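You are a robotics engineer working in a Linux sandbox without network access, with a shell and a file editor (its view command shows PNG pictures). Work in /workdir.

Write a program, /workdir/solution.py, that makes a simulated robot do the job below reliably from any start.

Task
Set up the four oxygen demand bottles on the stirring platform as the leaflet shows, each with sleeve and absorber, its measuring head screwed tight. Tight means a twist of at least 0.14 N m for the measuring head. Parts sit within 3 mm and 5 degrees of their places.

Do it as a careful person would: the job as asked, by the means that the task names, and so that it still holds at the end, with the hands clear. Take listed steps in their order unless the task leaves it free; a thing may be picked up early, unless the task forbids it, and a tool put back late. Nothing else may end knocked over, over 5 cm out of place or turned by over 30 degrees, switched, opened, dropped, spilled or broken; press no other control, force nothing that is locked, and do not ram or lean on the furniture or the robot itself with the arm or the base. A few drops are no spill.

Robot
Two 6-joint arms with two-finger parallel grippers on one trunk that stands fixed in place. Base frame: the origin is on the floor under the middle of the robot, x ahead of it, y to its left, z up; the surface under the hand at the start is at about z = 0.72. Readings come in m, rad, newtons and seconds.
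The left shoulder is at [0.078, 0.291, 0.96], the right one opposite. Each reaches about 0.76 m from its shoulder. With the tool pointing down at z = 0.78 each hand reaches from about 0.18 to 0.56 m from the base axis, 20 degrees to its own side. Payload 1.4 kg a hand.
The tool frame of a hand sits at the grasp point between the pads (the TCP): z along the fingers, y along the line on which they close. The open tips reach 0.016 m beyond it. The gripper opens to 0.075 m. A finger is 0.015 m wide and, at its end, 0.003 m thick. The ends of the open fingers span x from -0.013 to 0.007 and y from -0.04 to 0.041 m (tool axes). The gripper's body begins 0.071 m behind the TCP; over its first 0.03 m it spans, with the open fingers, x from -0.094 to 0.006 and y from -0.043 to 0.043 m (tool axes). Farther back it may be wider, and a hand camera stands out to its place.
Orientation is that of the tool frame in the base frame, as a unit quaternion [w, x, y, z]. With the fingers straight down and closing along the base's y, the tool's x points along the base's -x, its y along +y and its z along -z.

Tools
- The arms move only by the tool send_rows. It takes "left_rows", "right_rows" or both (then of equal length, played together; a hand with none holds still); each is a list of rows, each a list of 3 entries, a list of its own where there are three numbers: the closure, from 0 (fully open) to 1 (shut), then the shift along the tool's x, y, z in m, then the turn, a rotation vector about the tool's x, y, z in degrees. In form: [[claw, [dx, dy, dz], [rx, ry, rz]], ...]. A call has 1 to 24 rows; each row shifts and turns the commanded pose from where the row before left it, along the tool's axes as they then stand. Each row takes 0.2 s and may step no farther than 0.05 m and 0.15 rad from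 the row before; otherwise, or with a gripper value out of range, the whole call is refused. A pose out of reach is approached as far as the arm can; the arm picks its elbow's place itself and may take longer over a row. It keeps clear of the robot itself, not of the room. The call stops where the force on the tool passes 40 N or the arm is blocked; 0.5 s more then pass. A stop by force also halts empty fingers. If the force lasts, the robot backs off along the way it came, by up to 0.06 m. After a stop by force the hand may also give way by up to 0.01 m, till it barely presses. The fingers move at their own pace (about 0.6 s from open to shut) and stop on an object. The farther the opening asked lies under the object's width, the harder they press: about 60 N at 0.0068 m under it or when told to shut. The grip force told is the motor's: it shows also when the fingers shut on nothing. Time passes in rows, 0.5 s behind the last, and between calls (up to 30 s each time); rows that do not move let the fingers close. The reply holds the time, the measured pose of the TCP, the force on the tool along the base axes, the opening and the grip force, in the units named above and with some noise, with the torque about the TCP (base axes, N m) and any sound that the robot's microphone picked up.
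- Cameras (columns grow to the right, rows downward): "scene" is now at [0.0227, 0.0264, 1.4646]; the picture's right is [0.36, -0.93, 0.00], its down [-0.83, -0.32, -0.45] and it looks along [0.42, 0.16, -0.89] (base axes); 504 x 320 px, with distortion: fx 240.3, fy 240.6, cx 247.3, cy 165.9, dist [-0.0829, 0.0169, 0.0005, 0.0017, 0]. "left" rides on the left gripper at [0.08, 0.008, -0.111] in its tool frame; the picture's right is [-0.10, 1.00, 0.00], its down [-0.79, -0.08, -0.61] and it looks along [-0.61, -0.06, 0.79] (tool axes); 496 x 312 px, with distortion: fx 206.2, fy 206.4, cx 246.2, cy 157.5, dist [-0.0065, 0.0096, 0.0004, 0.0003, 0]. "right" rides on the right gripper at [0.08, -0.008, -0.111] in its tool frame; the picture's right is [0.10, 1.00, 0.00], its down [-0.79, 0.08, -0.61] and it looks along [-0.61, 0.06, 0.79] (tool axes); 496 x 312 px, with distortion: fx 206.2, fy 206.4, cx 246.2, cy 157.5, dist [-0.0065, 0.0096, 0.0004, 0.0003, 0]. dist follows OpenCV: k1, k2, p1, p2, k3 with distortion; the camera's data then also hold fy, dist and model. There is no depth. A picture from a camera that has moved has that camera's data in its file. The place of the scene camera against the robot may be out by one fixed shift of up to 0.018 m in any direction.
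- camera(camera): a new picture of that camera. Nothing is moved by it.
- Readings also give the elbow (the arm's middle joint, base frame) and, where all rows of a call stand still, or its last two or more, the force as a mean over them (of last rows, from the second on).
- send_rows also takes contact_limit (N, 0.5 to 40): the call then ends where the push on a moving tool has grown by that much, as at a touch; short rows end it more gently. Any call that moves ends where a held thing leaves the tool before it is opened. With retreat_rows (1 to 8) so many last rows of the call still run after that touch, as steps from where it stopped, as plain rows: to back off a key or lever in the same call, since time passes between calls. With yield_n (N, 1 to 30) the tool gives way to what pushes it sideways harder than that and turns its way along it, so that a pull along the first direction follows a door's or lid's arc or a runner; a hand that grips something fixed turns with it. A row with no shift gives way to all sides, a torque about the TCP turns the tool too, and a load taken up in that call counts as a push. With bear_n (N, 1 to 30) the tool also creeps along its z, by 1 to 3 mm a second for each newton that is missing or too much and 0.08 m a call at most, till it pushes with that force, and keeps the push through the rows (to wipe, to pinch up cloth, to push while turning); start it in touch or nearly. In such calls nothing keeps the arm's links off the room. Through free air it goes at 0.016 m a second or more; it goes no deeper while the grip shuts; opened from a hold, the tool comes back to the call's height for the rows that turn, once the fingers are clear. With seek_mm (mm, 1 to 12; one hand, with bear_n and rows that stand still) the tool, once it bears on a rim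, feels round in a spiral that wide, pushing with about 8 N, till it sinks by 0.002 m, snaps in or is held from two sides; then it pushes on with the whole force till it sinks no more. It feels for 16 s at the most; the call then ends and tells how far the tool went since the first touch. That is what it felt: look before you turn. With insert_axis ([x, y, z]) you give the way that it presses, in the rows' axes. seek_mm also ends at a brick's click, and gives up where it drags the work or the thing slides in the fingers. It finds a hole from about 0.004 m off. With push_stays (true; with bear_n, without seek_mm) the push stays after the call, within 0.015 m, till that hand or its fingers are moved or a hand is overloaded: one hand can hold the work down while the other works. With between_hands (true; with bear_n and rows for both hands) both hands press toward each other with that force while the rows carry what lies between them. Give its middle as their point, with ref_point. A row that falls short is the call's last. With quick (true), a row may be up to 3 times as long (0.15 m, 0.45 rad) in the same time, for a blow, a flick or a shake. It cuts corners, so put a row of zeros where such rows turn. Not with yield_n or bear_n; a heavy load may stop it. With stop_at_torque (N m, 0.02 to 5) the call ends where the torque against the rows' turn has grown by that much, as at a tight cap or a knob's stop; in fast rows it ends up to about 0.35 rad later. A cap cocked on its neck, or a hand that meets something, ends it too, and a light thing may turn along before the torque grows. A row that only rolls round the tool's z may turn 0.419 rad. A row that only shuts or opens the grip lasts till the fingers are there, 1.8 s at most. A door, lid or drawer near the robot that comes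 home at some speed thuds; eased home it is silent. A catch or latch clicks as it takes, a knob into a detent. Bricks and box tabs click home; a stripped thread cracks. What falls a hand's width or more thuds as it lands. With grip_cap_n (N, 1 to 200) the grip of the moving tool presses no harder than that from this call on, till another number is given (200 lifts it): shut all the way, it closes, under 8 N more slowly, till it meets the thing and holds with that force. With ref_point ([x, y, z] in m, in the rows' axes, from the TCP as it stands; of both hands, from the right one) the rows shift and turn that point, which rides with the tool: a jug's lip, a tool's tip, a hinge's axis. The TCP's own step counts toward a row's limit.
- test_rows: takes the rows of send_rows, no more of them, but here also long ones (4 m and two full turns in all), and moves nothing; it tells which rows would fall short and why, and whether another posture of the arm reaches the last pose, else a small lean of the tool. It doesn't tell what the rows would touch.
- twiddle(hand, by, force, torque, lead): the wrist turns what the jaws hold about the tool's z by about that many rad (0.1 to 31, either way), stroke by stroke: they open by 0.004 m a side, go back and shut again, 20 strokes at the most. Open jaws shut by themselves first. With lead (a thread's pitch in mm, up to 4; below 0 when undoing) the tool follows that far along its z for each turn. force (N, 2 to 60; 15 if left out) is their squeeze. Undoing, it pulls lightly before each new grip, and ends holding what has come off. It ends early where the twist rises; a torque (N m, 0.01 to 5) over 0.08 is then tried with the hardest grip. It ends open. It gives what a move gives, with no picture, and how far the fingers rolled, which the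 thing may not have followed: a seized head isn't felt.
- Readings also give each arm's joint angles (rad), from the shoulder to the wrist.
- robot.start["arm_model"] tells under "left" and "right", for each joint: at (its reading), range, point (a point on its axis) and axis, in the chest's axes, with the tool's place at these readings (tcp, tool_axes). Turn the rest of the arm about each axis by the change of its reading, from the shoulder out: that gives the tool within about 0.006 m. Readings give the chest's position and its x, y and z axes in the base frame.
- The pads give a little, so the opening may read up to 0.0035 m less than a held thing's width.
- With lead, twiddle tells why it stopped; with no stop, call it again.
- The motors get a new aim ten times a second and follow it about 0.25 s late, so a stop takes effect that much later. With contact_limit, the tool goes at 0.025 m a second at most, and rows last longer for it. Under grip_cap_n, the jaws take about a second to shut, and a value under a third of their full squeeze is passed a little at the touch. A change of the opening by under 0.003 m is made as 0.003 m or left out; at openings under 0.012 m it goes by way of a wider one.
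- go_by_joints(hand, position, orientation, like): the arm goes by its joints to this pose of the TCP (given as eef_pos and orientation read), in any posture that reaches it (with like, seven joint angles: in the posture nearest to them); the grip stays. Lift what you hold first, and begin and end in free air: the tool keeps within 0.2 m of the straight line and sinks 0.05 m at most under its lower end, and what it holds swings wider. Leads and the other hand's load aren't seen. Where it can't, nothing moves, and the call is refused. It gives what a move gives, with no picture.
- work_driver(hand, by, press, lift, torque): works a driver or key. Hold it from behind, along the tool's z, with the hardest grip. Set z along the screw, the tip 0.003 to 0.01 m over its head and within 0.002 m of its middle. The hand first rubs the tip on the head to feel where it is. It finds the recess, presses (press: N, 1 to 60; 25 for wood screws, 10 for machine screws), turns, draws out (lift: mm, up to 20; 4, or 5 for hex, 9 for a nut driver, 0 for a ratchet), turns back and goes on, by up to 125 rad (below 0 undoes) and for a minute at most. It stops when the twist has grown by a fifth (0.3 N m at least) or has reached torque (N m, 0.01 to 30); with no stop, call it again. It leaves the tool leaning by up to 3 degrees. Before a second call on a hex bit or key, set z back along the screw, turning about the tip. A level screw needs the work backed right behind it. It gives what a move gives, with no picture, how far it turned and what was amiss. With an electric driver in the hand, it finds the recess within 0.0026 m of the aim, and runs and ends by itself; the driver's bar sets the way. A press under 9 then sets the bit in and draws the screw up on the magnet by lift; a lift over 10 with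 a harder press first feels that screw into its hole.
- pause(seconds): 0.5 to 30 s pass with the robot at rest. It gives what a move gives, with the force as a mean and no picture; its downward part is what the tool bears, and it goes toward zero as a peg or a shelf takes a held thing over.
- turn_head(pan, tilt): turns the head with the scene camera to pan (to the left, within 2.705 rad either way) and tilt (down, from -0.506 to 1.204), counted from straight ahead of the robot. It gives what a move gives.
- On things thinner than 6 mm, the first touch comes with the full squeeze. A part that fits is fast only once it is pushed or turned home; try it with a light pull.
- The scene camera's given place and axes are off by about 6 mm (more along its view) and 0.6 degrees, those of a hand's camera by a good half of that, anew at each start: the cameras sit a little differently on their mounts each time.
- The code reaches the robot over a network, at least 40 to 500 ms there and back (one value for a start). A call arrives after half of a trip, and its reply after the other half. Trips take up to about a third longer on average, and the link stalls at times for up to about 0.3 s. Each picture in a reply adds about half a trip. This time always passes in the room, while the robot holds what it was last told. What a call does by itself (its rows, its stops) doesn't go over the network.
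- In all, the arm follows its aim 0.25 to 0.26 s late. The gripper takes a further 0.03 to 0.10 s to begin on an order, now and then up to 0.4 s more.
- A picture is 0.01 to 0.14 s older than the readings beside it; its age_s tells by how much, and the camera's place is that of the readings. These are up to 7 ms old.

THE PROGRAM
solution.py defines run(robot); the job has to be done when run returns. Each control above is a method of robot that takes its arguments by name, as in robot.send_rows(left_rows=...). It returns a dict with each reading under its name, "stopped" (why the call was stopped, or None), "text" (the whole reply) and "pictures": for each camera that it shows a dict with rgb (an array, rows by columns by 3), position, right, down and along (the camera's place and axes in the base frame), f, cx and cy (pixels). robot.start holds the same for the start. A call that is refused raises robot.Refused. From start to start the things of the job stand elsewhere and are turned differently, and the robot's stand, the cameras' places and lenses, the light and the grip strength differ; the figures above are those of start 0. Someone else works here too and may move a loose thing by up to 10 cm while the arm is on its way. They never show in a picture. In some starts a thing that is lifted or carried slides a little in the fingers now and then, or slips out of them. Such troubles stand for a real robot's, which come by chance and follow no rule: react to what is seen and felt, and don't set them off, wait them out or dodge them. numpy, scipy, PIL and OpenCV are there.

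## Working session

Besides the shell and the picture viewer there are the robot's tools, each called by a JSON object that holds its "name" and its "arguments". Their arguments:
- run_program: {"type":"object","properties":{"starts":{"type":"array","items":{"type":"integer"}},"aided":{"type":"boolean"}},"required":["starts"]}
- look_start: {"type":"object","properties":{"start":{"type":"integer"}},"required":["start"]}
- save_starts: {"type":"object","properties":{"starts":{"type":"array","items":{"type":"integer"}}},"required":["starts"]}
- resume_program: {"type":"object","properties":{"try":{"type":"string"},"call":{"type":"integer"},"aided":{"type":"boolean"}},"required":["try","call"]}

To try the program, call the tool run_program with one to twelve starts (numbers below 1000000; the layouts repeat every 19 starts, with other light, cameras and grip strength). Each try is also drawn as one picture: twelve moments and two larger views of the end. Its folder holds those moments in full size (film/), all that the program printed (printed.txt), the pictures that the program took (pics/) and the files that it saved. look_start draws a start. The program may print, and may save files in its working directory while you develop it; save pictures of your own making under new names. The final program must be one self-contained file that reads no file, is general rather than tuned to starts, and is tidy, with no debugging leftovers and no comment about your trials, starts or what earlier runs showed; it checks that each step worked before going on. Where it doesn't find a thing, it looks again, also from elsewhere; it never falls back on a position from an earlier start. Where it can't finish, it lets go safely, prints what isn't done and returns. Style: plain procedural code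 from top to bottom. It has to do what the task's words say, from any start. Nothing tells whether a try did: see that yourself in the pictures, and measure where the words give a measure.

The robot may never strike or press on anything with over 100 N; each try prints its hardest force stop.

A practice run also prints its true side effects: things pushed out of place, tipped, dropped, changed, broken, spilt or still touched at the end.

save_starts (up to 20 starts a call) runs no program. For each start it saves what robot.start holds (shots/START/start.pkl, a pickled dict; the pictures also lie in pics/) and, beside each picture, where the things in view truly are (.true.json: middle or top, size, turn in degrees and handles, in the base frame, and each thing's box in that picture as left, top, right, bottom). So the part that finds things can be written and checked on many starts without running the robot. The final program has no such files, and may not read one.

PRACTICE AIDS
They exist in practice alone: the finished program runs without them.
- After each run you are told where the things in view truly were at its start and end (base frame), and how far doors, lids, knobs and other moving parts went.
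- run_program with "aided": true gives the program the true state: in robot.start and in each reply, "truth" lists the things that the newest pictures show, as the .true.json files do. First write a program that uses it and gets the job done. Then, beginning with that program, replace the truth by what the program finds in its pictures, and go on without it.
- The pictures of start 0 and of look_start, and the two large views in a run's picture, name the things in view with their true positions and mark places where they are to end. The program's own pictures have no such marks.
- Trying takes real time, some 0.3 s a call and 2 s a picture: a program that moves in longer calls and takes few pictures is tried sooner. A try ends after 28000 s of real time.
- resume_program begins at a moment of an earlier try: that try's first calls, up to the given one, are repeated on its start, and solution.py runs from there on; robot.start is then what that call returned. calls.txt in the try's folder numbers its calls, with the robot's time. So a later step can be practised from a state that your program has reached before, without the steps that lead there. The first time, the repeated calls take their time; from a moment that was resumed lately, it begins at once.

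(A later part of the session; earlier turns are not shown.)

```bash
cd /workdir && cat src/e_plan.py
```

```text
# ---------------------------------------------------------------- planning

TILTS = np.radians(np.arange(-40, 91, 5))
SLANTS = np.radians(np.arange(-176, 181, 4))
TURNS = np.radians(np.arange(-104, 105, 8))
DETOUR = 4.0

# Strokes for tightening: the grip's distance from the head's axis, steps of TURNS, and a cost.
STROKES = [(0.005, 3, 0), (0.011, 3, 1), (0.012, 2, 3)]


def by_the_tips(slant):
    """Whether a slant is among those that reach farthest along the bench."""
    return np.abs(slant - np.radians(66)) < 0.05


def grip_pose(kind, place, axis, azimuth, slant):
    """The hand's pose for gripping a part, with the fingers at a slant to its axis.

    Small parts go between the tips, and so does a head at the slants that reach farthest.
    """
    azimuth, slant = np.broadcast_arrays(aligned(axis, azimuth), slant)
    axes = tool(azimuth, slant - pitch(axis, azimuth))
    cos, sin, degrees = np.cos(slant), np.sin(slant), np.degrees(slant)
    x, z, height = 0 * cos, 0 * cos, 0 * cos + 0.077
    if kind == 'head':
        z = 0.019 * by_the_tips(slant)
        height = np.interp(np.abs(degrees), [100, 120], [0.038, 0.026]) + z / 2
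    elif kind != 'bottle':
        x = 0.0067 * sin - 0.002 * cos
        z = 0.012 - 0.006 * ramp(np.abs(degrees), 60, 72) * (kind == 'sleeve')
        tips = 0.016 * cos + np.maximum(0.0067 * sin, -0.004 * sin)
        height = (0.028 if kind == 'sleeve' else 0.038) + tips - x * sin - z * cos
    return place + height[..., None] * axis - x[..., None] * axes[..., 0] - z[..., None] * axes[..., 2], axes


def strain(hand, points, axes, opening, boxes, rise):
    """A cost for working at each pose; infinite where the hand doesn't fit in or doesn't reach."""
    margin = np.minimum(*[joint_margin(hand, points + UP * z, axes) for z in (0, rise)])
    cost, within = np.full(margin.shape, np.inf), (margin > 0.005) & (axes[..., 2, 2] < 0.02)
    centres, radii = arm_balls(hand, points[within], axes[within], opening)
    above = centres[..., 2] - radii - TABLE
    above[:, :2 * len(FINGER_BALLS)] += 0.003
    gap = np.minimum(box_gap(centres, radii, boxes), above.min(-1))
    over_racks = above[:, 2 * len(FINGER_BALLS):].min(-1)
    cost[within] = np.where(gap > 0.003, 4 * np.exp(-gap / 0.008) + ramp(over_racks, 0.035, 0.01)
                            + 2 * np.exp(-margin[within] / 0.08), np.inf)
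    return cost


def grip_costs(kind, place, axis, boxes):
    """The cost of gripping a part by hand, slant and turn; what has failed there costs more."""
    costs = []
    for hand in SIDE:
        azimuths = aligned(axis, bearing(shoulder(hand), place) + TURNS)
        tilts = (SLANTS[:, None] - pitch(axis, azimuths) + np.pi) % (2 * np.pi) - np.pi
        easy = np.abs(tilts - 0.4) < 1.2
        points, axes = grip_pose(kind, place, axis, azimuths, SLANTS[:, None])
        cost = np.where(easy, 0.4 * TURNS ** 2 + 0.4 * (tilts - 0.45) ** 2, np.inf)
        cost[easy] += strain(hand, points[easy], axes[easy], gap_of(GRIP[kind]['claw']), boxes,
                             max(GRIP[kind]['hover'], 0.05))
        cost += by_the_tips(SLANTS[:, None]) * (kind == 'head')
        for spot, same_hand, slant, azimuth in job['failed'][kind]:
            unlike = ((SLANTS[:, None] - slant) / 0.2) ** 2 + ((azimuths - aligned(axis, azimuth)) / 0.3) ** 2
            cost += (distance(spot, place) < 0.02) * (0.5 + (hand == same_hand) * np.exp(-unlike))
        costs.append(cost)
    return np.array(costs)


def best_carry(start, start_costs, end, end_costs):
    """The cheapest hand, slant and azimuths for carrying a part between two places."""
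    total = start_costs.min(-1) + end_costs.min(-1)
    best = np.unravel_index(total.argmin(), total.shape)
    hand = list(SIDE)[best[0]]
    return {'cost': total.min(), 'hand': hand, 'slant': SLANTS[best[1]], 'end': end,
            'take': bearing(shoulder(hand), start) + TURNS[start_costs[best].argmin()],
            'give': bearing(shoulder(hand), end) + TURNS[end_costs[best].argmin()]}


def part_on(support, kind):
    return next((thing for thing in every(kind) if thing['on'] is support), None)


def vacant(kind):
    """What still waits for a part of this kind, from the side farthest from where those stand."""
    supports = [thing for thing in every(FIT[kind]['on'])
                if (thing['on'] or kind == 'bottle') and not part_on(thing, kind)]
    return sorted(supports, key=lambda thing: foot(thing)[1], reverse=kind in ('absorber', 'head'))


def next_carry(kind):
    """The part to take next, so that the others can follow, its support and how to carry it."""
    parts, supports, filled, carries = loose(kind), vacant(kind), [], []
    for part, support in itertools.product(parts, supports):
        if distance(foot(part), foot(support)) < 0.03:
            parts, supports = [part], [support]
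    for support in supports[:len(parts)]:
        end = foot(support) + UP * FIT[kind]['let go']
        gone = [foot(part) for part in parts if filled]
        there = grip_costs(kind, end, UP, obstacles(gone + [end]) + filled)
        carries.append([])
        for part in parts:
            here = grip_costs(kind, *foot_and_axis(part), obstacles(gone + [foot(part)]) + filled)
            carry = best_carry(foot(part), here, end, there)
            carry['least'] = min(carry['cost'], here.min() + there.min() + DETOUR,
                                 100 if filled else 1000)
            carry['direct'] = carry['cost'] < here.min() + there.min() + DETOUR
            carries[-1].append(carry)
        filled = filled + posts(kind, end)
    order = min(itertools.permutations(range(len(parts)), len(carries)),
                key=lambda order: sum(row[i]['least'] for row, i in zip(carries, order)))
    return parts[order[0]], supports[0], carries[0][order[0]]


def bare_spots(view, part, axis):
    """Spots among the parts' first places that are seen to have room for a part with this axis."""
    x, y = np.meshgrid(np.arange(0.22, 0.75, 0.035), np.arange(-0.3, 0.6, 0.035))
    spots = np.stack([x.ravel(), y.ravel(), np.full(x.size, TABLE)], 1)
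    bench = cv2.convexHull(np.float32(job['homes'][:, :2]))
    spots = spots[[cv2.pointPolygonTest(bench, tuple(spot[:2]), True) > -0.03 for spot in spots]]
    along = np.outer([-1, 1], axis * [1, 1, 0]) * max(HEIGHT[part['kind']] / 2 - 0.025, 0)
    spots = spots[box_gap(spots[:, None] + along, 0.05, obstacles([foot(part)])) > 0]
    patch = np.vstack([end + heading(np.arange(16) * np.pi / 8) * radius
                       for end in along for radius in (0.01, 0.02, 0.03, 0.04)])
    light = np.log(cv2.GaussianBlur(view['rgb'].mean(2), (0, 0), 1) + 4)
    rough = np.abs(light - cv2.GaussianBlur(light, (0, 0), 2.5))
    rough *= cv2.erode(unexplained(view, [part]), np.ones((11, 11)))
    roughness = sample(rough, pixels(view, spots[:, None] + patch)).max(1)
    plain = roughness < max(np.percentile(roughness, 25) * 1.5, 0.02)
    return spots[plain & ~hidden_by_robot(view, spots[:, None] + patch).any(1)]


def plan_detour(part, view, end, later):
    """How to carry a part to a bare spot, from which it can go on to its end among later boxes.

    A fallen part is laid down there at the heading that suits; this may take more than one detour.
    """
    kind, (start, axis) = part['kind'], foot_and_axis(part)
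    boxes, later_boxes = obstacles([start]), later([start])
    here = grip_costs(kind, start, axis, boxes)
    there = grip_costs(kind, end, UP, later([start, end]))
    best = {'cost': np.inf}
    if np.isinf(here.min()):
        return best
    for frame in [np.eye(3)] if upright(axis) else fallen_frames(kind, 30):
        stops = resting_feet(kind, bare_spots(view, part, frame[:, 2]), frame[:, 2])
        stops = stops[np.argsort(distance(stops, start) + 1.5 * distance(stops, end))]
        for stop in stops[distance(stops, start) > 0.03][:70 if upright(axis) else 25]:
            carry = best_carry(start, here, stop, grip_costs(kind, stop, frame[:, 2], boxes))
            if carry['cost'] < best['cost']:
                onward = grip_costs(kind, stop, frame[:, 2], later_boxes)
                carry['cost'] += min(best_carry(stop, onward, end, there)['cost'],
                                     onward.min() + there.min() + 3 * DETOUR)
                best = min(best, dict(carry, frame=frame), key=lambda option: option['cost'])
    return best


def pinch_pose(middle, azimuth, tilt):
    """The hand's pose for pinching a fallen part from any side, with the tips low over the bench."""
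    axes = tool(azimuth, tilt)
    point = middle - axes[..., 2] * 0.01
    tips = (axes[..., 2, :] @ FINGER[4:7].T).min(-1)
    point[..., 2] = max(middle[2] - 0.013, TABLE + 0.003) - tips
    return point, axes


def plan_shift(part, view):
    """How to pinch a fallen part, best by its ends, and the pose that lays it out in the open."""
    kind, start, middle = part['kind'], foot(part), middle_of(part)
    boxes, best = obstacles([start]), (np.inf, None)
    spots = bare_spots(view, part, UP) + UP * (middle[2] - TABLE)
    claws, tilts = {0.0, GRIP[kind]['claw']}, job['random'].uniform(-0.3, 1.1, 40)
    for hand, claw, tilt in itertools.product(SIDE, claws, tilts):
        takes = bearing(shoulder(hand), middle) + TURNS + job['random'].uniform(-0.07, 0.07)
        askew = takes - bearing(start, middle)
        width = HEIGHT[kind] * np.abs(np.sin(askew)) + 2 * RADIUS[kind] * np.abs(np.cos(askew))
        costs = strain(hand, *pinch_pose(middle, takes, tilt), gap_of(claw), boxes, 0.05)
        costs += np.where(width < gap_of(claw) - 0.009, 2 * np.sin(2 * askew) ** 2, np.inf)
        for spot in spots if costs.min() < best[0] else []:
            gives = bearing(shoulder(hand), spot) + TURNS
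            points, axes = pinch_pose(spot, gives, tilt)
            room = strain(hand, points, axes, gap_of(claw), boxes, 0.05)
            room += np.minimum(room, 4).mean() + np.sin(TURNS - askew[costs.argmin()]) ** 2
            end = points[room.argmin()], axes[room.argmin()]
            option = (costs.min() + room.min(), (hand, claw, takes[costs.argmin()], tilt, end))
            best = min(best, option, key=lambda option: option[0])
    return best[1]


def with_bottles_in(clear_at):
    """The obstacles as they will be once the bottles stand in the rings."""
    boxes = obstacles(list(clear_at) + [foot(bottle) for bottle in loose('bottle')])
    for ring in every('ring'):
        if all(distance(foot(ring), place) > 0.02 for place in clear_at):
            boxes = boxes + posts('bottle', foot(ring))
    return boxes


def shut_in(part):
    """Whether it will be much harder to take this part once the bottles are in the rings."""
    now, later = [grip_costs(part['kind'], *foot_and_axis(part), boxes([foot(part)])).min()
                  for boxes in (obstacles, with_bottles_in)]
    return later >= now + 1.2


def viewpoint(hand, spot, beside=None, steepness=0.15):
    """A free pose from which the hand's camera sees a spot, well aside of another eye if given."""
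    grid = np.meshgrid(np.arange(0.2, 0.62, 0.04), bearing(shoulder(hand), spot) + TURNS * 0.7,
                       np.arange(0.88, 1.05, 0.04), 0, np.arange(0.0, 1.1, 0.2))
    polar = np.stack([values.ravel() for values in grid], 1)
    polar[:, 3] = (bearing(from_polar(hand, polar)[0], spot) - polar[:, 1] + np.pi) % (2 * np.pi) - np.pi
    points, axes = from_polar(hand, polar)
    place, turn = arms[hand]['mount']
    rays = points + axes @ place - spot
    right, down, along = -np.einsum('ni,nij->jn', rays, axes @ turn)
    merit = 1 / (np.linalg.norm(rays, axis=1) + 0.1) * (1 - 0.1 * polar[:, 3] ** 2)
    if beside is not None:
        merit *= np.linalg.norm(np.cross(unit(rays), unit(beside - spot)), axis=1) ** 2
    merit *= ((np.abs(right) < 0.2 * along) & (np.abs(down) < 0.45 * along) & (along > 0.19)
              & (unit(rays)[:, 2] > steepness) & (joint_margin(hand, points, axes) > 0.05))
    best = np.argsort(-merit)[:min(np.count_nonzero(merit), 600)]
    centres, radii = arm_balls(hand, points[best], axes[best], FULL_OPENING)
    other = arm_balls(OTHER[hand], *hand_frame(OTHER[hand])[:2], arms[OTHER[hand]]['opening'])
    free = ((box_gap(centres, radii, obstacles()) > 0.035) & (ball_gap(centres, radii, *other) > 0.05)
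            & ((centres[..., 2] - radii).min(-1) > TABLE + 0.13))
    sight = spot + unit(rays[best])[:, None] * np.arange(0.035, 0.3, 0.015)[:, None]
    width = np.zeros(sight.shape[1])
    room = np.minimum(box_gap(sight, width, obstacles([spot])), ball_gap(sight, width, *other))
    merit = merit[best] * free * (0.1 + ramp(room, -0.005, 0.015))
    return (points[best[merit.argmax()]], axes[best[merit.argmax()]]) if merit.any() else None


def turning_pose(head, azimuth, tilt, height, short):
    """The hand's pose for gripping a head on its bottle at some height, short of the head's axis."""
    axes = tool(azimuth, tilt)
    return foot(head) + UP * height - axes[..., 2] * short, axes


def turning_costs(hand, head, height, short):
    """The cost of gripping a head on its bottle, by tilt and turn, and the poses for it."""
    poses = turning_pose(head, bearing(shoulder(hand), foot(head)) + TURNS, TILTS[:, None], height, short)
    return strain(hand, *poses, gap_of(0.15), obstacles([foot(head)]), 0.035), poses


def plan_strokes(head):
    """The hand, grip and azimuths that give the longest easy stroke for running a head down."""
    best = (-np.inf, None)
    for hand in SIDE:
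        costs = turning_costs(hand, head, 0.038, 0.0)[0] + 0.2 * TURNS ** 2 + 0.3 * np.abs(TILTS[:, None])
        for steps in range(2, 16):
            worst = sliding_window_view(costs, steps + 1, 1).max(-1)
            tilt, last = np.unravel_index(worst.argmin(), worst.shape)
            azimuths = bearing(shoulder(hand), foot(head)) + TURNS[[last + steps, last]]
            option = (1.2 * np.log(steps) - worst.min(), (hand, (TILTS[tilt], 0.038, 0.0), *azimuths))
            best = max(best, option, key=lambda option: option[0])
    return best[1]


def holding_pose(bottle, azimuth, tilt):
    axes = tool(azimuth, tilt)
    return foot(bottle) + UP * 0.077 - axes[..., 2] * 0.008, axes


def balls_as_read(hand, points, axes, opening):
    """An arm's balls where its readings have them at these poses, with more room for the camera.

    It is by these that the robot keeps its arms apart.
    """
    poses = [forward(hand, q)[:2] for q in joints_for(hand, points, axes)]
    points, axes = [np.array(part) for part in zip(*poses)]
    centres, radii = arm_balls(hand, points, axes, opening)
    eyes = points + axes @ arms[hand]['mount'][0]
    return np.concatenate([centres, eyes[:, None]], 1), np.r_[radii, 0.032]


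def holding_costs(hand, bottle, failed):
    """The cost of holding a bottle in its ring, and the azimuths and tilts that go with it."""
    tilts = np.radians([66, 70, 74, 78, 82])
    holds = np.array(list(itertools.product(bearing(shoulder(hand), foot(bottle)) + TURNS, tilts)))
    costs = strain(hand, *holding_pose(bottle, *holds.T), gap_of(0.1), obstacles([foot(bottle)]), 0.1)
    for turner, *_, (azimuth, _) in failed:
        costs += (turner != hand) * (0.5 + 2 * np.exp(-((holds[:, 0] - azimuth) / 0.25) ** 2))
    return costs, holds


def plan_tightening(head, failed):
    """Poses for one hand to hold the bottle while the other turns the head in short strokes."""
    best = (np.inf, None)
    for hand, (short, steps, drawback) in itertools.product(SIDE, STROKES):
        holder = OTHER[hand]
        hold_costs, holds = holding_costs(holder, head['on'], failed)
        costs, poses = turning_costs(hand, head, 0.048, short)
        within = np.isfinite(costs)
        if not within.any():
            continue
        balls = [(way(hand, *[part[within] for part in poses], gap_of(0.2)),
                  way(holder, *holding_pose(head['on'], *holds.T), 2 * RADIUS['bottle']))
                 for way in (arm_balls, balls_as_read)]
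        for i in np.argsort(hold_costs):
            if hold_costs[i] + drawback >= best[0]:
                break
            gap, read_gap = [ball_gap(*own, centres[i], radii) for own, (centres, radii) in balls]
            total = costs + hold_costs[i] + drawback
            total[within] += (np.where(gap > 0.004, 4 * np.exp(-gap / 0.012), np.inf)
                              + 3 * ramp(read_gap, 0.004, -0.008))
            worst = sliding_window_view(total, steps + 1, 1).max(-1)
            tilt, last = np.unravel_index(worst.argmin(), worst.shape)
            turns = bearing(shoulder(hand), foot(head)) + TURNS[[last + steps, last]]
            option = (worst.min(), (hand, (TILTS[tilt], 0.048, short), *turns, holds[i]))
            best = min(best, option, key=lambda option: option[0])
    return best[1]
```

```bash
cd /workdir && awk 'length>100 {print FILENAME":"FNR": "$0}' src/c_vision.py; cat dev.py e18.py mk.sh ed.py
```

```text
src/c_vision.py:4:     left, _, right = np.linalg.svd(np.array([picture['right'], picture['down'], picture['along']]).T)
src/c_vision.py:86:             'sleeve': ramp(red, 0.4, 0.75), 'bottle': ramp(red, 0.05, 0.22) * ramp(shade, -0.15, -0.5),
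src/c_vision.py:120:     """Refine the numbers x, which move a shape's pixels by their slopes, till these lie on edges."""
src/c_vision.py:193:             rows += [[*(profile[i] + run[i] * (k + 0.5) / count), sign * np.arccos(cos), *facing[i], 0]
src/c_vision.py:196:             angles = np.linspace(0, 2 * np.pi, max(12, int(2 * np.pi * r / spacing)), endpoint=False)
src/c_vision.py:203:     rows += [[RADIUS[kind], z, angle, 1, 0, 2] for z in STRIPES.get(kind, []) for angle in (-0.6, 0, 0.6)
src/c_vision.py:252:     points, tangents, normals = vectors[0] @ axes.T + place, vectors[1] @ axes.T, vectors[2] @ axes.T
src/c_vision.py:294:     """How much more the inside of an outline at these pixels has its kind's colour than the outside."""
src/c_vision.py:301:     """How well an outline, put at each of several sets of pixels, lies on edges and on its colour."""
src/c_vision.py:318:     merit = border_merit(view, dict(shape, normals=shape['normals'][some], stripe=shape['stripe'][some]),
src/c_vision.py:337:     wide = spread + slopes[:, thing['at']] @ looseness(thing) @ slopes[:, thing['at']].T + 1e-10 * np.eye(6)
src/c_vision.py:358:     fit['seen'] = fit['score'] > 0.62 and (surprise < 16 or fit['score'] > 0.7 and shape['share'] > 0.5)
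src/c_vision.py:414:     """A colour, spots (toward the eye, sideways, along) where a thing has it, and spots beside them."""
src/c_vision.py:424:             front[::6] * 0.031 + UP * 0.007, front[1::2] * radius + UP * 0.036, front[2:5] * 0.005 - UP * 0.018])
src/c_vision.py:489:     """Whether at least half of the views that have a newly found thing in sight show its outline."""
src/c_vision.py:557:     """Which spots held no part at the start, and are seen from the head to look as they did then."""
src/c_vision.py:569:     """Whether an absorber looks darker toward its foot, where its stripes are, than toward its top."""
src/c_vision.py:596:     """The score, foot and frame with which a thing over these spots, upright or fallen, fits best."""
src/c_vision.py:599:     options = [(*best_foot(views, kind, spots, frame, merit), frame) for frame, merit in zip(frames, merits)
src/c_vision.py:627:     grid = np.meshgrid(np.arange(0.06, 0.45, 0.008), np.arange(-0.3, 0.3, 0.01), np.arange(-0.4, 0.41, 0.04))
src/c_vision.py:641:     edge = np.linalg.norm(on_sheet(paper, rim - 0.007 * outward) - on_sheet(paper, rim + 0.007 * outward), axis=-1)
src/c_vision.py:677:         return [[x, y, np.arctan2(axis[1], axis[0]), (half - radius / 2) * np.hypot(*axis[:2]), 0, radius,
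src/c_vision.py:679:     steps = [(0.028, 0.09), (0.022, 0.1), (0.016, 0.125)] if kind == 'bottle' else [(radius, 2 * half)]
src/c_vision.py:684:     """Boxes for the platform and for the things that rest somewhere, but for those at some places."""


# ================================================================ practice wrapper
import pickle, time, traceback, os
np.set_printoptions(precision=4, suppress=True, linewidth=200)
DEV = {'log': [], 'truth': None}


class Tap:
    def __init__(self, robot):
        self.robot, self.start, self.Refused = robot, robot.start, robot.Refused

    def __getattr__(self, name):
        def call(**kw):
            r = getattr(self.robot, name)(**kw)
            if r.get('truth') is not None:
                DEV['truth'] = r['truth']
            slim = dict(r, pictures={c: {k: v for k, v in p.items() if k != 'rgb'} for c, p in (r.get('pictures') or {}).items()})
            DEV['log'].append((name, {k: v for k, v in kw.items() if 'rows' not in k}, slim))
            if r.get('stopped') or 'short by' in r['text'] or 'sound' in r['text'] or 'heard' in r['text']:
                say('>>', [l[:200] for l in r['text'].split('\n') if not any(l.startswith(k) for k in ['time_s', 'left_', 'right_', 'chest', 'head pan', 'taken', 'stops so']) and 'allow a turn' not in l])
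            return r
        return call


def say(*a):
    if 'out' not in DEV:
        DEV['out'] = open('dev.txt', 'w')
    print('#%d' % len(DEV['log']), *a, file=DEV['out'], flush=True)


def state():
    return {'belief': belief, 'arms': arms, 'things': things, 'job': {k: v for k, v in job.items() if k not in ('robot', 'overview')},
            'overview': {k: v for k, v in job.get('overview', {}).items() if k not in ('maps', 'rgb', 'free', 'fits', 'bodies')}}


def spy(name, after):
    inner = globals()[name]

    def outer(*a, **k):
        r = inner(*a, **k)
        after(r, *a, **k)
        return r
    globals()[name] = outer


def tag(t):
    if 'tag' not in t:
        DEV['n'] = DEV.get('n', -1) + 1
        t['tag'] = t['kind'][0] + str(DEV['n'])
    return t['tag']


def told(v, _):
    say('look', v['camera'], 'ok' if v['trusted'] else 'UNTRUSTED', ' '.join((tag(t) if f['seen'] else tag(t).upper()) + '!' * int(f['surprise'] > 16) + '*' * bool(t['hand']) for t in things if (f := v['fits'].get(id(t)))))
    DEV.setdefault('fits', {})[len(DEV['log'])] = {tag(t): {k: (np.float32(x) if k == 'uv' else x) for k, x in f.items() if k not in ('points', 'normals', 'stripe')} for t in things if (f := v['fits'].get(id(t)))}


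spy('digest', told)
spy('confirmed', lambda r, views, t, *a: r and say('new', tag(t), foot(t)))
spy('best_fit', lambda r, views, kind, spots: say('fit', kind, round(r[0], 2), (r[1] + r[2][:, 2] * HEIGHT[kind] / 2).round(3), r[2][:, 2].round(2)))
real_run = globals().get('run')


def run(robot):
    t0 = time.process_time()
    try:
        dev_main(Tap(robot))
    except Exception:
        print(traceback.format_exc()[-350:])
    finally:
        pickle.dump({'log': DEV['log'], 'fits': DEV.get('fits'), 'marks': DEV.get('marks'), 'leads': DEV.get('leads'), 'start': robot.start, 'state': state()}, open('data.pkl', 'wb'))
        print('calls', len(DEV['log']), 'cpu', round(time.process_time() - t0))


def dev_main(robot):
    real_run(robot)


def true_of(t):
    c = [x for x in DEV['truth'] or [] if t['kind'] in x['name'].replace('oxygen demand ', '')]
    if not c:
        return None
    p = foot(t) + foot_and_axis(t)[1] * HEIGHT[t['kind']] / 2
    x = min(c, key=lambda x: np.linalg.norm(x['centre'] - p))
    return x if np.linalg.norm(x['centre'] - p) < 0.05 else None


def mm(v):
    return (np.array(v) * 1e3).round(1).tolist()


def lined(r, hand, place, azimuth, cameras, support, aside):
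    t = held(hand)
    a, b = true_of(t), support and (true_of(support) if support['kind'] != 'ring' else None)
    x = belief['mean'][t['at']]
    say('line_up', r, tag(t), 'err', mm(foot(t) - place()), 'in hand', mm(x[:3]), np.degrees(x[3:]).round(1), 'open', arms[hand]['opening'],
        *(['TRUE', mm(np.array(a['centre'][:2]) - b['centre'][:2]) if b else '', 'dz', mm(a['foot_top_z'][0] - foot(t)[2]), 'tilt', a['tilt']] if a else []))


def sat(r, t, s, cameras):
    height = FIT[t['kind']]['rest']
    a = true_of(t)
    say('seated', r, tag(t), mm(foot(t) - foot(s) - UP * height), np.degrees(belief['mean'][t['at'][3:]]).round(1), *(['TRUE', a['foot_top_z'][0], a['tilt']] if a else []))


def swung(r, hand, head, *a):
    h, b = true_of(head), true_of(head['on'])
    say('regrip', r, 'slack', mm(slack_of(head)), *(['TRUE', h['foot_top_z'][0], 'yaw', (h['yaw'] - b['yaw']) % 360, b['yaw'], 'tilt', h['tilt'], b['tilt']] if h and b else []))


def before(name, note):
    inner = globals()[name]

    def outer(*a, **k):
        note(*a, **k)
        return inner(*a, **k)
    globals()[name] = outer


def mark():
    DEV.setdefault('marks', {})[len(DEV['log'])] = pickle.dumps(state())


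spy('line_up', lined)
spy('seated', sat)
spy('regrip', swung)
spy('lower', lambda r, hand, place, az, slack: say('lower', r, mm(foot(held(hand)) - place)))
spy('take', lambda r, part, hand, *a: say('take', r, tag(part), 'open', arms[hand]['opening'], arms[hand]['squeeze']))
spy('close_in', lambda r, hand, kind, t, pose, hover: say('close_in', r, hand, t and tag(t[0]), mm(hand_frame(hand)[0] - pose()[0])))
spy('travel', lambda r, hand, p, a: r or say('TRAVEL FAILED', hand, p, hand_frame(hand)[0]))
spy('plan_strokes', lambda r, head: say('strokes', r and (r[0], np.degrees([r[1][0], *r[2:4]]).round())))
spy('plan_tightening', lambda r, head, failed: say('tightening', r and (r[0], r[1][2], np.degrees([r[1][0], *r[2:4], *r[4]]).round())))
spy('turn', lambda r, hand, head, grip, start, end, *a: end < start and say('turn', hand[0], round(np.degrees(end)), round(np.degrees(azimuth_and_tilt(hand_frame(hand)[1])[0]), 1), 'T', arms[hand]['twist'], arms[OTHER[hand]]['twist'], 'Fz', DEV['log'][-1][2][hand + '_ft_force'][2]))
spy('screw_on', lambda r, head: say('SCREWED', r, tag(head), mm(slack_of(head))))
before('carry_out', lambda part, support, c: say('CARRY', tag(part), foot(part), support and tag(support), c['hand'], np.degrees([c['slant'], c['take'], c['give']]).round(), round(c['cost'], 1)))
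before('recover', lambda part, hand: (say('RECOVER', tag(part)), print('recover', tag(part), len(DEV['log']), end='; ')))
before('fill', lambda kind: mark())
before('screw_on', lambda head: mark())
before('let_go', lambda hand, support, *a: say('let_go', arms[hand]['opening'], arms[hand]['squeeze']))


def too_many(part, hand):
    DEV['recoveries'] = DEV.get('recoveries', 0) + 1
    if DEV['recoveries'] > DEV.get('most', 5):
        raise SystemError('gave up')


before('recover', too_many)

spy('inspect', lambda r, t: say('inspect', r, tag(t)))
before('search', lambda views: len(DEV['log']) > 10 and print('search', missing(), len(DEV['log']), end='; '))

spy('plan_shift', lambda r, part, view: say('SHIFT', tag(part), r and (r[:2], np.degrees(r[2:4]).round(), r[4][0], np.degrees(azimuth_and_tilt(r[4][1])).round())))
cd /workdir; cat src/*.py dev.py e18.py $1 > solution.py
def sub(f,a,b,n=1):
    f='/workdir/src/'+f.replace('.py','')+'.py';s=open(f).read();assert s.count(a)>=1,('missing',a[:60]);assert n!=1 or s.count(a)==1,('multi',a[:60]);open(f,'w').write(s.replace(a,b))
def func(f,name,new):
    import re
    f='/workdir/src/'+f.replace('.py','')+'.py';s=open(f).read();m=re.search(r'^def '+name+r'\(.*?(?=^def |^# -----|\Z)',s,re.S|re.M);assert m,name
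    open(f,'w').write(s[:m.start()]+(new.strip('\n')+'\n\n\n' if new.strip() else '')+s[m.end():])
```

```bash
cd /workdir && sed -n 1,370p src/c_vision.py
```

```text
# ---------------------------------------------------------------- pictures

def picture_axes(picture):
    left, _, right = np.linalg.svd(np.array([picture['right'], picture['down'], picture['along']]).T)
    return left @ right


def camera_frame(view):
    """The true place and axes of the camera at a fresh or kept view, and their slopes."""
    if 'at' in view:
        errors = belief['mean'][view['at']]
        return (view['pose'][0] + errors[:3], rotation(errors[3:]) @ view['pose'][1],
                np.eye(len(belief['mean']))[view['at']])
    point, axes, slopes = hand_frame(view['camera'])
    place, turn = arms[view['camera']]['mount']
    return point + axes @ place, axes @ turn, carried(slopes, axes @ place)


def keep(view):
    """Let the filter go on refining the pose from which a hand's picture was taken."""
    at = new_unknowns(np.zeros(6), np.zeros(6))
    eye, axes, slopes = camera_frame(view)
    restate(at, np.zeros(6), np.zeros(6), slopes)
    view.update(at=at, pose=(eye, axes))
    return view


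def project(view, points):
    """Pixels of points that are given in the camera's own axes."""
    depth = np.maximum(points[..., 2], 1e-3)
    x, y = points[..., 0] / depth, points[..., 1] / depth
    k1, k2, p1, p2, k3 = view['dist']
    r2 = np.minimum(x * x + y * y, 3.0)
    gain = 1 + r2 * (k1 + r2 * (k2 + r2 * k3))
    u = view['f'] * (x * gain + 2 * p1 * x * y + p2 * (r2 + 2 * x * x)) + view['cx']
    v = view['fy'] * (y * gain + p1 * (r2 + 2 * y * y) + 2 * p2 * x * y) + view['cy']
    return np.clip(np.stack([u, v], -1), -3000, 3000)


def pixels(view, points):
    return project(view, (points - view['eye']) @ view['axes'])


def sample(image, uv):
    """The image between its pixels; zero outside it."""
    flat = uv.reshape(-1, 2).astype(np.float32)
    padded = np.pad(flat, ((0, 256 - len(flat) % 256), (0, 0))).reshape(-1, 256, 2)
    values = cv2.remap(image, padded, None, cv2.INTER_LINEAR)
    return values.reshape(padded.size // 2, -1)[:len(flat)].reshape(uv.shape[:-1] + image.shape[2:])


def blank_out(mask, uv):
    cv2.fillConvexPoly(mask, cv2.convexHull(np.round(uv).reshape(-1, 2).astype(np.int32)), 0)


def free_of_fingers(view):
    """A mask of the pixels in which a camera isn't looking at its own hand."""
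    mask = np.ones(view['rgb'].shape[:2], np.float32)
    if view['camera'] in SIDE:
        place, axes = arms[view['camera']]['mount']
        pad = np.array([0, arms[view['camera']]['opening'] / 2, 0])
        finger = np.vstack([[[-0.06, 0.025, -0.085], [0.0067, 0.025, -0.075],
                             [0.0067, 0.025, -0.052]], FINGER, [[-0.07, 0, -0.075]]]) + pad
        rail = np.array([[0.007, 0.058, -0.062], [0.007, -0.058, -0.062], [0, -0.058, -0.13],
                         [0, 0.058, -0.13]])
        for shape in (finger, finger * [1, -1, 1], rail):
            uv = project(view, (shape - place) @ axes)
            cv2.fillPoly(mask, [np.round(uv).astype(np.int32)], 0)
    mask[:3] = mask[-3:] = mask[:, :3] = mask[:, -3:] = 0
    return cv2.erode(mask, np.ones((5, 5)))


def colour_maps(view):
    """For each kind, how much each pixel looks like it, counted from the grey of the bench."""
    logs = np.log(cv2.GaussianBlur(view['rgb'], (0, 0), 0.7) + 4)
    light, red = logs.mean(2), logs[..., 0] - logs[..., 1]
    grey = (view['free'] > 0) & (light >= np.percentile(light[view['free'] > 0], 35))
    red -= np.median(red[grey])
    small = np.uint8(np.clip(light[::4, ::4] * 45, 0, 255))
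    around = cv2.resize(cv2.medianBlur(small, 21), light.shape[::-1]) / np.float32(45)
    thin = light - cv2.morphologyEx(light, cv2.MORPH_OPEN, np.ones((15, 15)))
    teal = ramp(red, -0.1, -0.3)
    shade = light - np.median(light[grey])
    return {'ring': (ramp(thin, 0.1, 0.35) - teal + 1) / 2,
            'head': ramp(light - around, 0.03, 0.25) * (1 - teal),
            'sleeve': ramp(red, 0.4, 0.75), 'bottle': ramp(red, 0.05, 0.22) * ramp(shade, -0.15, -0.5),
            'collar': ramp(shade, -0.45, -0.9) * ramp(np.abs(red), 0.3, 0.15),
            'absorber': ramp(light - around, 0.0, 0.2) * ramp(thin, 0.05, 0.25) * (1 - teal)}


def new_view(camera, picture):
    view = dict(picture, camera=camera, rgb=picture['rgb'].astype(np.float32), fits={})
    if camera == 'scene':
        view.update(at=belief['scene'], pose=(view['position'], picture_axes(view)))
    view['free'] = free_of_fingers(view)
    view['maps'] = colour_maps(view)
    view['eye'], view['axes'], _ = camera_frame(view)
    return view


def find_edges(view, uv, normals, is_stripe, reach):
    """Offset and strength of the colour edge or dark stripe nearest each pixel along its normal."""
    steps = np.arange(-reach - 2, reach + 2.1, 0.5)
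    line = uv[:, None] + steps[:, None] * normals[:, None]
    tangents = normals[:, None, ::-1] * [0.8, -0.8]
    colours = sum(sample(view['rgb'], line + k * tangents) for k in (-1, 0, 1)) / 3
    change = colours[:, 3:-1] - colours[:, 1:-3]
    change = np.linalg.norm(change[:, :-2] + 2 * change[:, 1:-1] + change[:, 2:], axis=-1) / 4
    dip = (np.minimum(colours[:, :-6], colours[:, 6:]) + colours[:, :-6] + colours[:, 6:]) / 3
    change[is_stripe] = np.maximum(dip - colours[:, 3:-3], 0).sum(-1)[is_stripe] * 0.6
    before, peak, after, steps = change[:, :-2], change[:, 1:-1], change[:, 2:], steps[4:-4]
    merit = ((peak >= before) & (peak > after)) * np.sqrt(peak) * np.exp(-(steps / reach) ** 2 / 2)
    best = np.arange(len(uv)), merit.argmax(1)
    bow = np.minimum(before - 2 * peak + after, -1e-6)[best]
    offsets = steps[best[1]] + np.clip(0.25 * (before - after)[best] / bow, -0.5, 0.5)
    return offsets, peak[best] * (merit[best] > 0)


def fit_edges(view, shape, slopes, prior, x, blur=0.5):
    """Refine the numbers x, which move a shape's pixels by their slopes, till these lie on edges."""
    across = np.einsum('ni,nik->nk', shape['normals'], slopes)
    for reach in blur + np.array([2.5, 1.5, 1.0]):
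        offsets, strength = find_edges(view, shape['uv'] + slopes @ x, shape['normals'],
                                       shape['stripe'], round(2 * reach) / 2)
        found = offsets + across @ x
        for _ in range(3):
            support = ramp(strength, 2, 12) / (1 + ((found - across @ x) / (0.4 * reach)) ** 2)
            weights = support / blur ** 2 * min(1, 40 / len(support))
            information, pull = across.T @ (across * weights[:, None]), across.T @ (weights * found)
            x = np.linalg.solve(information + np.linalg.inv(prior), pull)
    return x, information, pull, support.mean()


def locate_mount(hand, views):
    """Find from the outline of the open fingers where the hand's camera truly sits."""
    place, axes = arms[hand]['mount']
    spots = np.r_[np.linspace(0.1, 2.95, 36), 3.5, np.linspace(4.3, 6.6, 24)]
    edge = np.stack([np.interp(spots, range(len(FINGER)), c) for c in FINGER.T], 1)
    edge[:, 1] += arms[hand]['opening'] / 2
    run_on = edge + 1e-4 * unit(np.diff(FINGER, axis=0))[spots.astype(int)]
    edge, run_on = [np.vstack([points, points * [1, -1, 1]]) - place for points in (edge, run_on)]
    normals = unit(project(views[0], run_on @ axes) - project(views[0], edge @ axes))[:, ::-1]
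    normals *= np.repeat([[-1, 1], [1, -1]], len(spots), 0)
    shifts = np.array(list(itertools.product(np.arange(-0.012, 0.0121, 0.0015), repeat=3)))
    tried = project(views[0], (edge - shifts[:, None]) @ axes)
    contrast = 0
    for view in views:
        light = cv2.GaussianBlur(np.log(view['rgb'].mean(2) + 20), (0, 0), 1)
        step = sample(light, tried + 2 * normals) - sample(light, tried - 2 * normals)
        contrast += np.clip(step, -0.5, 0.5).mean(1)
    shift = shifts[contrast.argmax()]
    uv = project(views[0], (edge - shift) @ axes)
    slopes = np.stack([project(views[0], (edge - shift - d) @ axes) - uv
                       for d in 1e-5 * np.eye(3)], -1) / 1e-5
    shape = {'uv': uv, 'normals': normals, 'stripe': np.zeros(len(uv), bool)}
    fits = [fit_edges(view, shape, slopes, 0.002 ** 2 * np.eye(3), np.zeros(3)) for view in views]
    shift = shift + np.linalg.solve(sum(fit[1] for fit in fits), sum(fit[2] for fit in fits))
    arms[hand]['mount'] = place + shift, axes


# ---------------------------------------------------------------- outlines

def behind(profile, points, eye):
    """Which points a round body hides from the eye; all are given in the body's own axes."""
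    start, run = profile[:-1], np.diff(profile, axis=0)
    nr, nz = run[:, 1], -run[:, 0]
    plane = nr * start[:, 0] + nz * start[:, 1]
    rays = eye - points
    e, f = plane - nz * points[:, 2:], -nz * rays[:, 2:]
    a = nr ** 2 * (rays[:, :2] ** 2).sum(1, keepdims=True) - f * f
    b = nr ** 2 * (rays[:, :2] * points[:, :2]).sum(1, keepdims=True) - e * f
    c = nr ** 2 * (points[:, :2] ** 2).sum(1, keepdims=True) - e * e
    root = np.sqrt(np.maximum(b * b - a * c, 0)) * (nr != 0)
    t = (np.stack([root, -root]) - b) / np.where(a == 0, 1e-30, a)
    r = np.hypot(points[:, :1] + t * rays[:, :1], points[:, 1:2] + t * rays[:, 1:2])
    z = points[:, 2:] + t * rays[:, 2:]
    share = ((r - start[:, 0]) * run[:, 0] + (z - start[:, 1]) * run[:, 1]) / (run ** 2).sum(1)
    met = np.abs(nr * r + nz * z - plane) < 1e-5 * np.hypot(nr, nz)
    return (met & (t > 1e-4) & (t < 1) & (share >= 0) & (share <= 1)).any((0, 2))


def contour(kind, eye, spacing):
    """Points, tangents and normals along a round body's flanks (0), rims (1) and stripes (2)."""
    profile = PROFILE[kind]
    run = np.diff(profile, axis=0)
    facing = unit(run[:, ::-1] * [1, -1])
    away, toward = np.hypot(eye[0], eye[1]), np.arctan2(eye[1], eye[0])
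    rows = []
    for i, (r, z) in enumerate(profile[:-1]):
        cos = (r - facing[i, 1] * (eye[2] - z) / max(facing[i, 0], 1e-6)) / away
        if facing[i, 0] > 0.05 and abs(cos) < 1:
            count = max(1, round(np.hypot(*run[i]) * away / np.hypot(away, eye[2] - z) / spacing))
            rows += [[*(profile[i] + run[i] * (k + 0.5) / count), sign * np.arccos(cos), *facing[i], 0]
                     for k in range(count) for sign in (-1, 1)]
        if i and r:
            angles = np.linspace(0, 2 * np.pi, max(12, int(2 * np.pi * r / spacing)), endpoint=False)
            below, above = [(away * np.cos(angles) - r) * n[0] + (eye[2] - z) * n[1] > 0
                            for n in facing[i - 1:i + 1]]
            convex = run[i - 1] @ facing[i] > 0
            shown = (below != above) & convex | below & above & (i in CREASES.get(kind, []))
            normal = unit(facing[i - 1] + facing[i])
            rows += [[r, z, angle, *normal, 1] for angle in angles[shown]]
    rows += [[RADIUS[kind], z, angle, 1, 0, 2] for z in STRIPES.get(kind, []) for angle in (-0.6, 0, 0.6)
             if spacing < 0.0033 * away / np.hypot(away, eye[2] - z)]
    r, z, angle, nr, nz, style = np.array(rows).T[..., None]
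    out = heading(toward + angle[:, 0])
    points, normals = out * r + UP * z, out * nr + UP * nz
    tangents = np.where(style, np.cross(UP, out), UP * nr - out * nz)
    seen = ~behind(profile, points + 1e-4 * normals, eye)
    return points[seen], tangents[seen], normals[seen], style[seen, 0] == 2


def body_frame(thing):
    """Foot and axes of a thing as it looks; a held sleeve is squeezed flat."""
    place, axes, _ = thing_frame(thing)
    if thing['hand'] and thing['kind'] == 'sleeve':
        axes = axes * [1, np.clip(arms[thing['hand']]['opening'] / 0.0302, 0.4, 1), 1]
    return place, axes


def whole_arm(hand):
    """The balls of an arm as it stands, with more of them from the chest up to the elbow."""
    centres, radii = arm_balls(hand, *hand_frame(hand)[:2], arms[hand]['opening'])
    upper = np.vstack([shoulder(hand) - UP * 0.05, np.linspace(shoulder(hand), centres[-5], 6)])
    return np.vstack([centres, upper]), np.r_[radii, np.full(7, 0.04)]


def hidden_by_robot(view, points):
    """Which points lie behind the robot's chest or behind an arm other than the camera's own."""
    eye = view['eye']
    rays = points - eye
    share = (CHEST[6] - eye[2]) / np.minimum(rays[..., 2], -1e-6)
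    level = eye + rays * share[..., None]
    hidden = (share > 0) & (share < 1) & (np.abs(level[..., :2]) < CHEST[3:5]).all(-1)
    for centres, radii in view['balls']:
        along = unit(rays) @ (centres - eye).T
        aside = ((centres - eye) ** 2).sum(1) - along ** 2
        nearer = (along > 0) & (along < np.linalg.norm(rays, axis=-1, keepdims=True) + radii)
        hidden |= (nearer & (aside < (radii + 0.002) ** 2)).any(-1)
    return hidden


def outline(view, thing, spacing=2.5):
    """The part of a thing's outline that should show in the view: points, pixels, their normals."""
    place, axes = body_frame(thing)
    kind, eye = 'collar' if axes[2, 2] < -0.9 else thing['kind'], view['eye']
    middle = (place + axes[:, 2] * HEIGHT[kind] / 2 - eye) @ view['axes']
    if middle[2] < 0.04 or np.abs(middle[:2]).max() > 1.5 * middle[2]:
        return None
    scale = view['f'] / middle[2]
    *vectors, stripe = contour(kind, np.linalg.solve(axes, eye - place), spacing / scale)
    points, tangents, normals = vectors[0] @ axes.T + place, vectors[1] @ axes.T, vectors[2] @ axes.T
    uv = pixels(view, points)
    across = unit(pixels(view, points + 1e-4 * tangents) - uv)[:, ::-1] * [1, -1]
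    across[((pixels(view, points + 1e-4 * normals) - uv) * across).sum(1) < 0] *= -1
    seen = (sample(view['free'], uv) > 0.99) & ~hidden_by_robot(view, points)
    if kind == 'absorber' and not thing['hand'] and upright(axes[:, 2]):
        seen &= points[:, 2] > TABLE + 0.028
    for other, (origin, frame) in view['bodies']:
        aside = np.cross(unit(place - eye), origin - eye)
        if other is not thing and np.linalg.norm(aside) < 0.16:
            local = (np.vstack([points, eye]) - origin) @ np.linalg.inv(frame).T
            seen &= ~behind(PROFILE[other['kind']] * [1.02, 1], local[:-1], local[-1])
    if seen.sum() < 8:
        return None
    return {'kind': kind, 'points': points[seen], 'uv': uv[seen], 'normals': across[seen],
            'stripe': stripe[seen], 'share': seen.mean(), 'scale': scale}


def align(view):
    """While a camera's pose is still vague, first bring all outlines onto their colours at once."""
    eye, axes, slopes = camera_frame(view)
    spread = slopes @ belief['cov'] @ slopes.T + np.diag([0.002 ** 2] * 3 + [0] * 3)
    if np.trace(spread[3:, 3:]) < 0.02 ** 2:
        return
    shapes = list(filter(None, (outline(view, thing, 6) for thing in things)))
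    best = np.zeros((40, 6))
    for blur, scatter, count in ((3, 1.1, 80), (2.5, 0.25, 25), (2, 0.12, 20), (1.5, 0.06, 20)):
        tried = np.repeat(best, count, 0)
        tried += scatter * job['random'].multivariate_normal(np.zeros(6), spread, len(tried))
        turned = Rotation.from_rotvec(tried[:, 3:]).as_matrix() @ axes
        merit = -0.05 * (tried @ np.linalg.inv(spread) * tried).sum(1)
        for shape in shapes:
            colour = cv2.GaussianBlur(view['maps'][shape['kind']], (0, 0), blur)
            uv = project(view, (shape['points'] - eye - tried[:, None, :3]) @ turned)
            step = shape['normals'] * blur * (0.8 if shape['kind'] in ('ring', 'absorber') else 1.5)
            contrast = sample(colour, uv - step) - sample(colour, uv + step)
            merit += (contrast * sample(view['free'], uv + step)).sum(1) / np.sqrt(len(step))
        best = tried[np.argsort(-merit)[:40]]
    belief['mean'] += belief['cov'] @ slopes.T @ np.linalg.solve(spread, best[0])


def colour_contrast(view, shape, uv):
    """How much more the inside of an outline at these pixels has its kind's colour than the outside."""
    step = shape['normals'] * max(1.3, 8 * SOFTNESS[shape['kind']] * shape['scale'])
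    colour = view['maps'][shape['kind']]
    return (sample(colour, uv - step) - sample(colour, uv + step)).mean(-1)


def border_merit(view, shape, uv):
    """How well an outline, put at each of several sets of pixels, lies on edges and on its colour."""
    inner, middle, outer = [sample(view['rgb'], uv + k * shape['normals']) for k in (-1.3, 0, 1.3)]
    dip = np.maximum(np.minimum(inner, outer) - middle, 0).sum(-1) * 2
    edge = np.where(shape['stripe'], dip, np.linalg.norm(inner - outer, axis=-1))
    merit = (edge / (edge + 30) * sample(view['free'], uv + 1.3 * shape['normals'])).mean(-1)
    white = shape['kind'] in ('head', 'absorber')
    return merit + 0.6 * ramp(shape['scale'] * white, 800, 500) * colour_contrast(view, shape, uv)


def best_start(view, shape, flow, spread):
    """The change of pose, within the spread, at which an outline fits best."""
    root = np.linalg.cholesky(spread)
    _, sizes, modes = np.linalg.svd((flow @ root).reshape(-1, 6) / np.sqrt(len(flow)), False)
    counts = np.minimum(3 * sizes[:3] + [1, 1, 0], [22, 22, 6]).astype(int)
    tried = np.array(list(itertools.product(*[range(-n, n + 1) for n in counts]))) / sizes[:3]
    tried = tried[(tried ** 2).sum(1) < 16]
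    starts, some = tried @ modes[:3] @ root.T, slice(None, None, len(flow) // 70 + 1)
    merit = border_merit(view, dict(shape, normals=shape['normals'][some], stripe=shape['stripe'][some]),
                         shape['uv'][some] + np.einsum('nik,sk->sni', flow[some], starts))
    return starts[np.argmax(merit - 0.012 * (tried ** 2).sum(1))]


def fit_score(view, shape, uv, support):
    return support + np.clip(colour_contrast(view, shape, uv), 0, 0.2)


def measure(view, thing):
    """Fit a thing's outline in the view and update the filter; return how well the outline fits."""
    view['eye'], view['axes'], camera_slopes = camera_frame(view)
    shape = outline(view, thing)
    if not shape:
        return None
    points, uv = shape['points'], shape['uv']
    place, _, slopes = thing_frame(thing)
    slopes = slopes - carried(camera_slopes, place - view['eye'])
    spread = slopes @ belief['cov'] @ slopes.T
    wide = spread + slopes[:, thing['at']] @ looseness(thing) @ slopes[:, thing['at']].T + 1e-10 * np.eye(6)
    moves = [np.broadcast_to(axis, points.shape) for axis in np.eye(3)]
    moves += [np.cross(axis, points - place) for axis in np.eye(3)]
    flow = np.stack([pixels(view, points + 1e-5 * move) - uv for move in moves], -1) / 1e-5

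    # Besides the pose, the whole outline may be a little shifted, swollen or skewed.
    blur = 0.3 + shape['scale'] * SOFTNESS[thing['kind']]
    flaws = np.dstack([np.broadcast_to(np.eye(2), (len(uv), 2, 2)),
                       shape['normals'] * ~shape['stripe'][:, None],
                       np.kron((uv - uv.mean(0))[:, None], np.eye(2))])
    flaw_cov = np.diag([0.15 + blur / 3] * 2 + [blur] + [0.004] * 4) ** 2
    start = np.r_[best_start(view, shape, flow, wide), np.zeros(7)]
    x, information, pull, support = fit_edges(view, shape, np.dstack([flow, flaws]),
                                              block_diag(wide, flaw_cov), start, max(blur, 0.5))
    mix = information[:6, 6:] @ np.linalg.inv(information[6:, 6:] + np.linalg.inv(flaw_cov))
    information, pull = information[:6, :6] - mix @ information[6:, :6], pull[:6] - mix @ pull[6:]

    gain = np.linalg.inv(np.eye(6) + information @ spread)
    surprise = pull @ x[:6] - pull @ spread @ gain @ pull
    fit = dict(shape, uv=uv + flow @ x[:6], surprise=surprise)
    fit['score'] = fit_score(view, shape, fit['uv'], support)
    fit['seen'] = fit['score'] > 0.62 and (surprise < 16 or fit['score'] > 0.7 and shape['share'] > 0.5)
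    if fit['seen'] and surprise >= 16:
        unsettle(thing)
        gain = np.linalg.inv(np.eye(6) + information @ wide)
    if fit['seen']:
        link = belief['cov'] @ slopes.T
        belief['mean'] += link @ gain @ pull
        belief['cov'] -= link @ gain @ information @ link.T
        belief['cov'] = (belief['cov'] + belief['cov'].T) / 2
    return fit


def digest(view):
```

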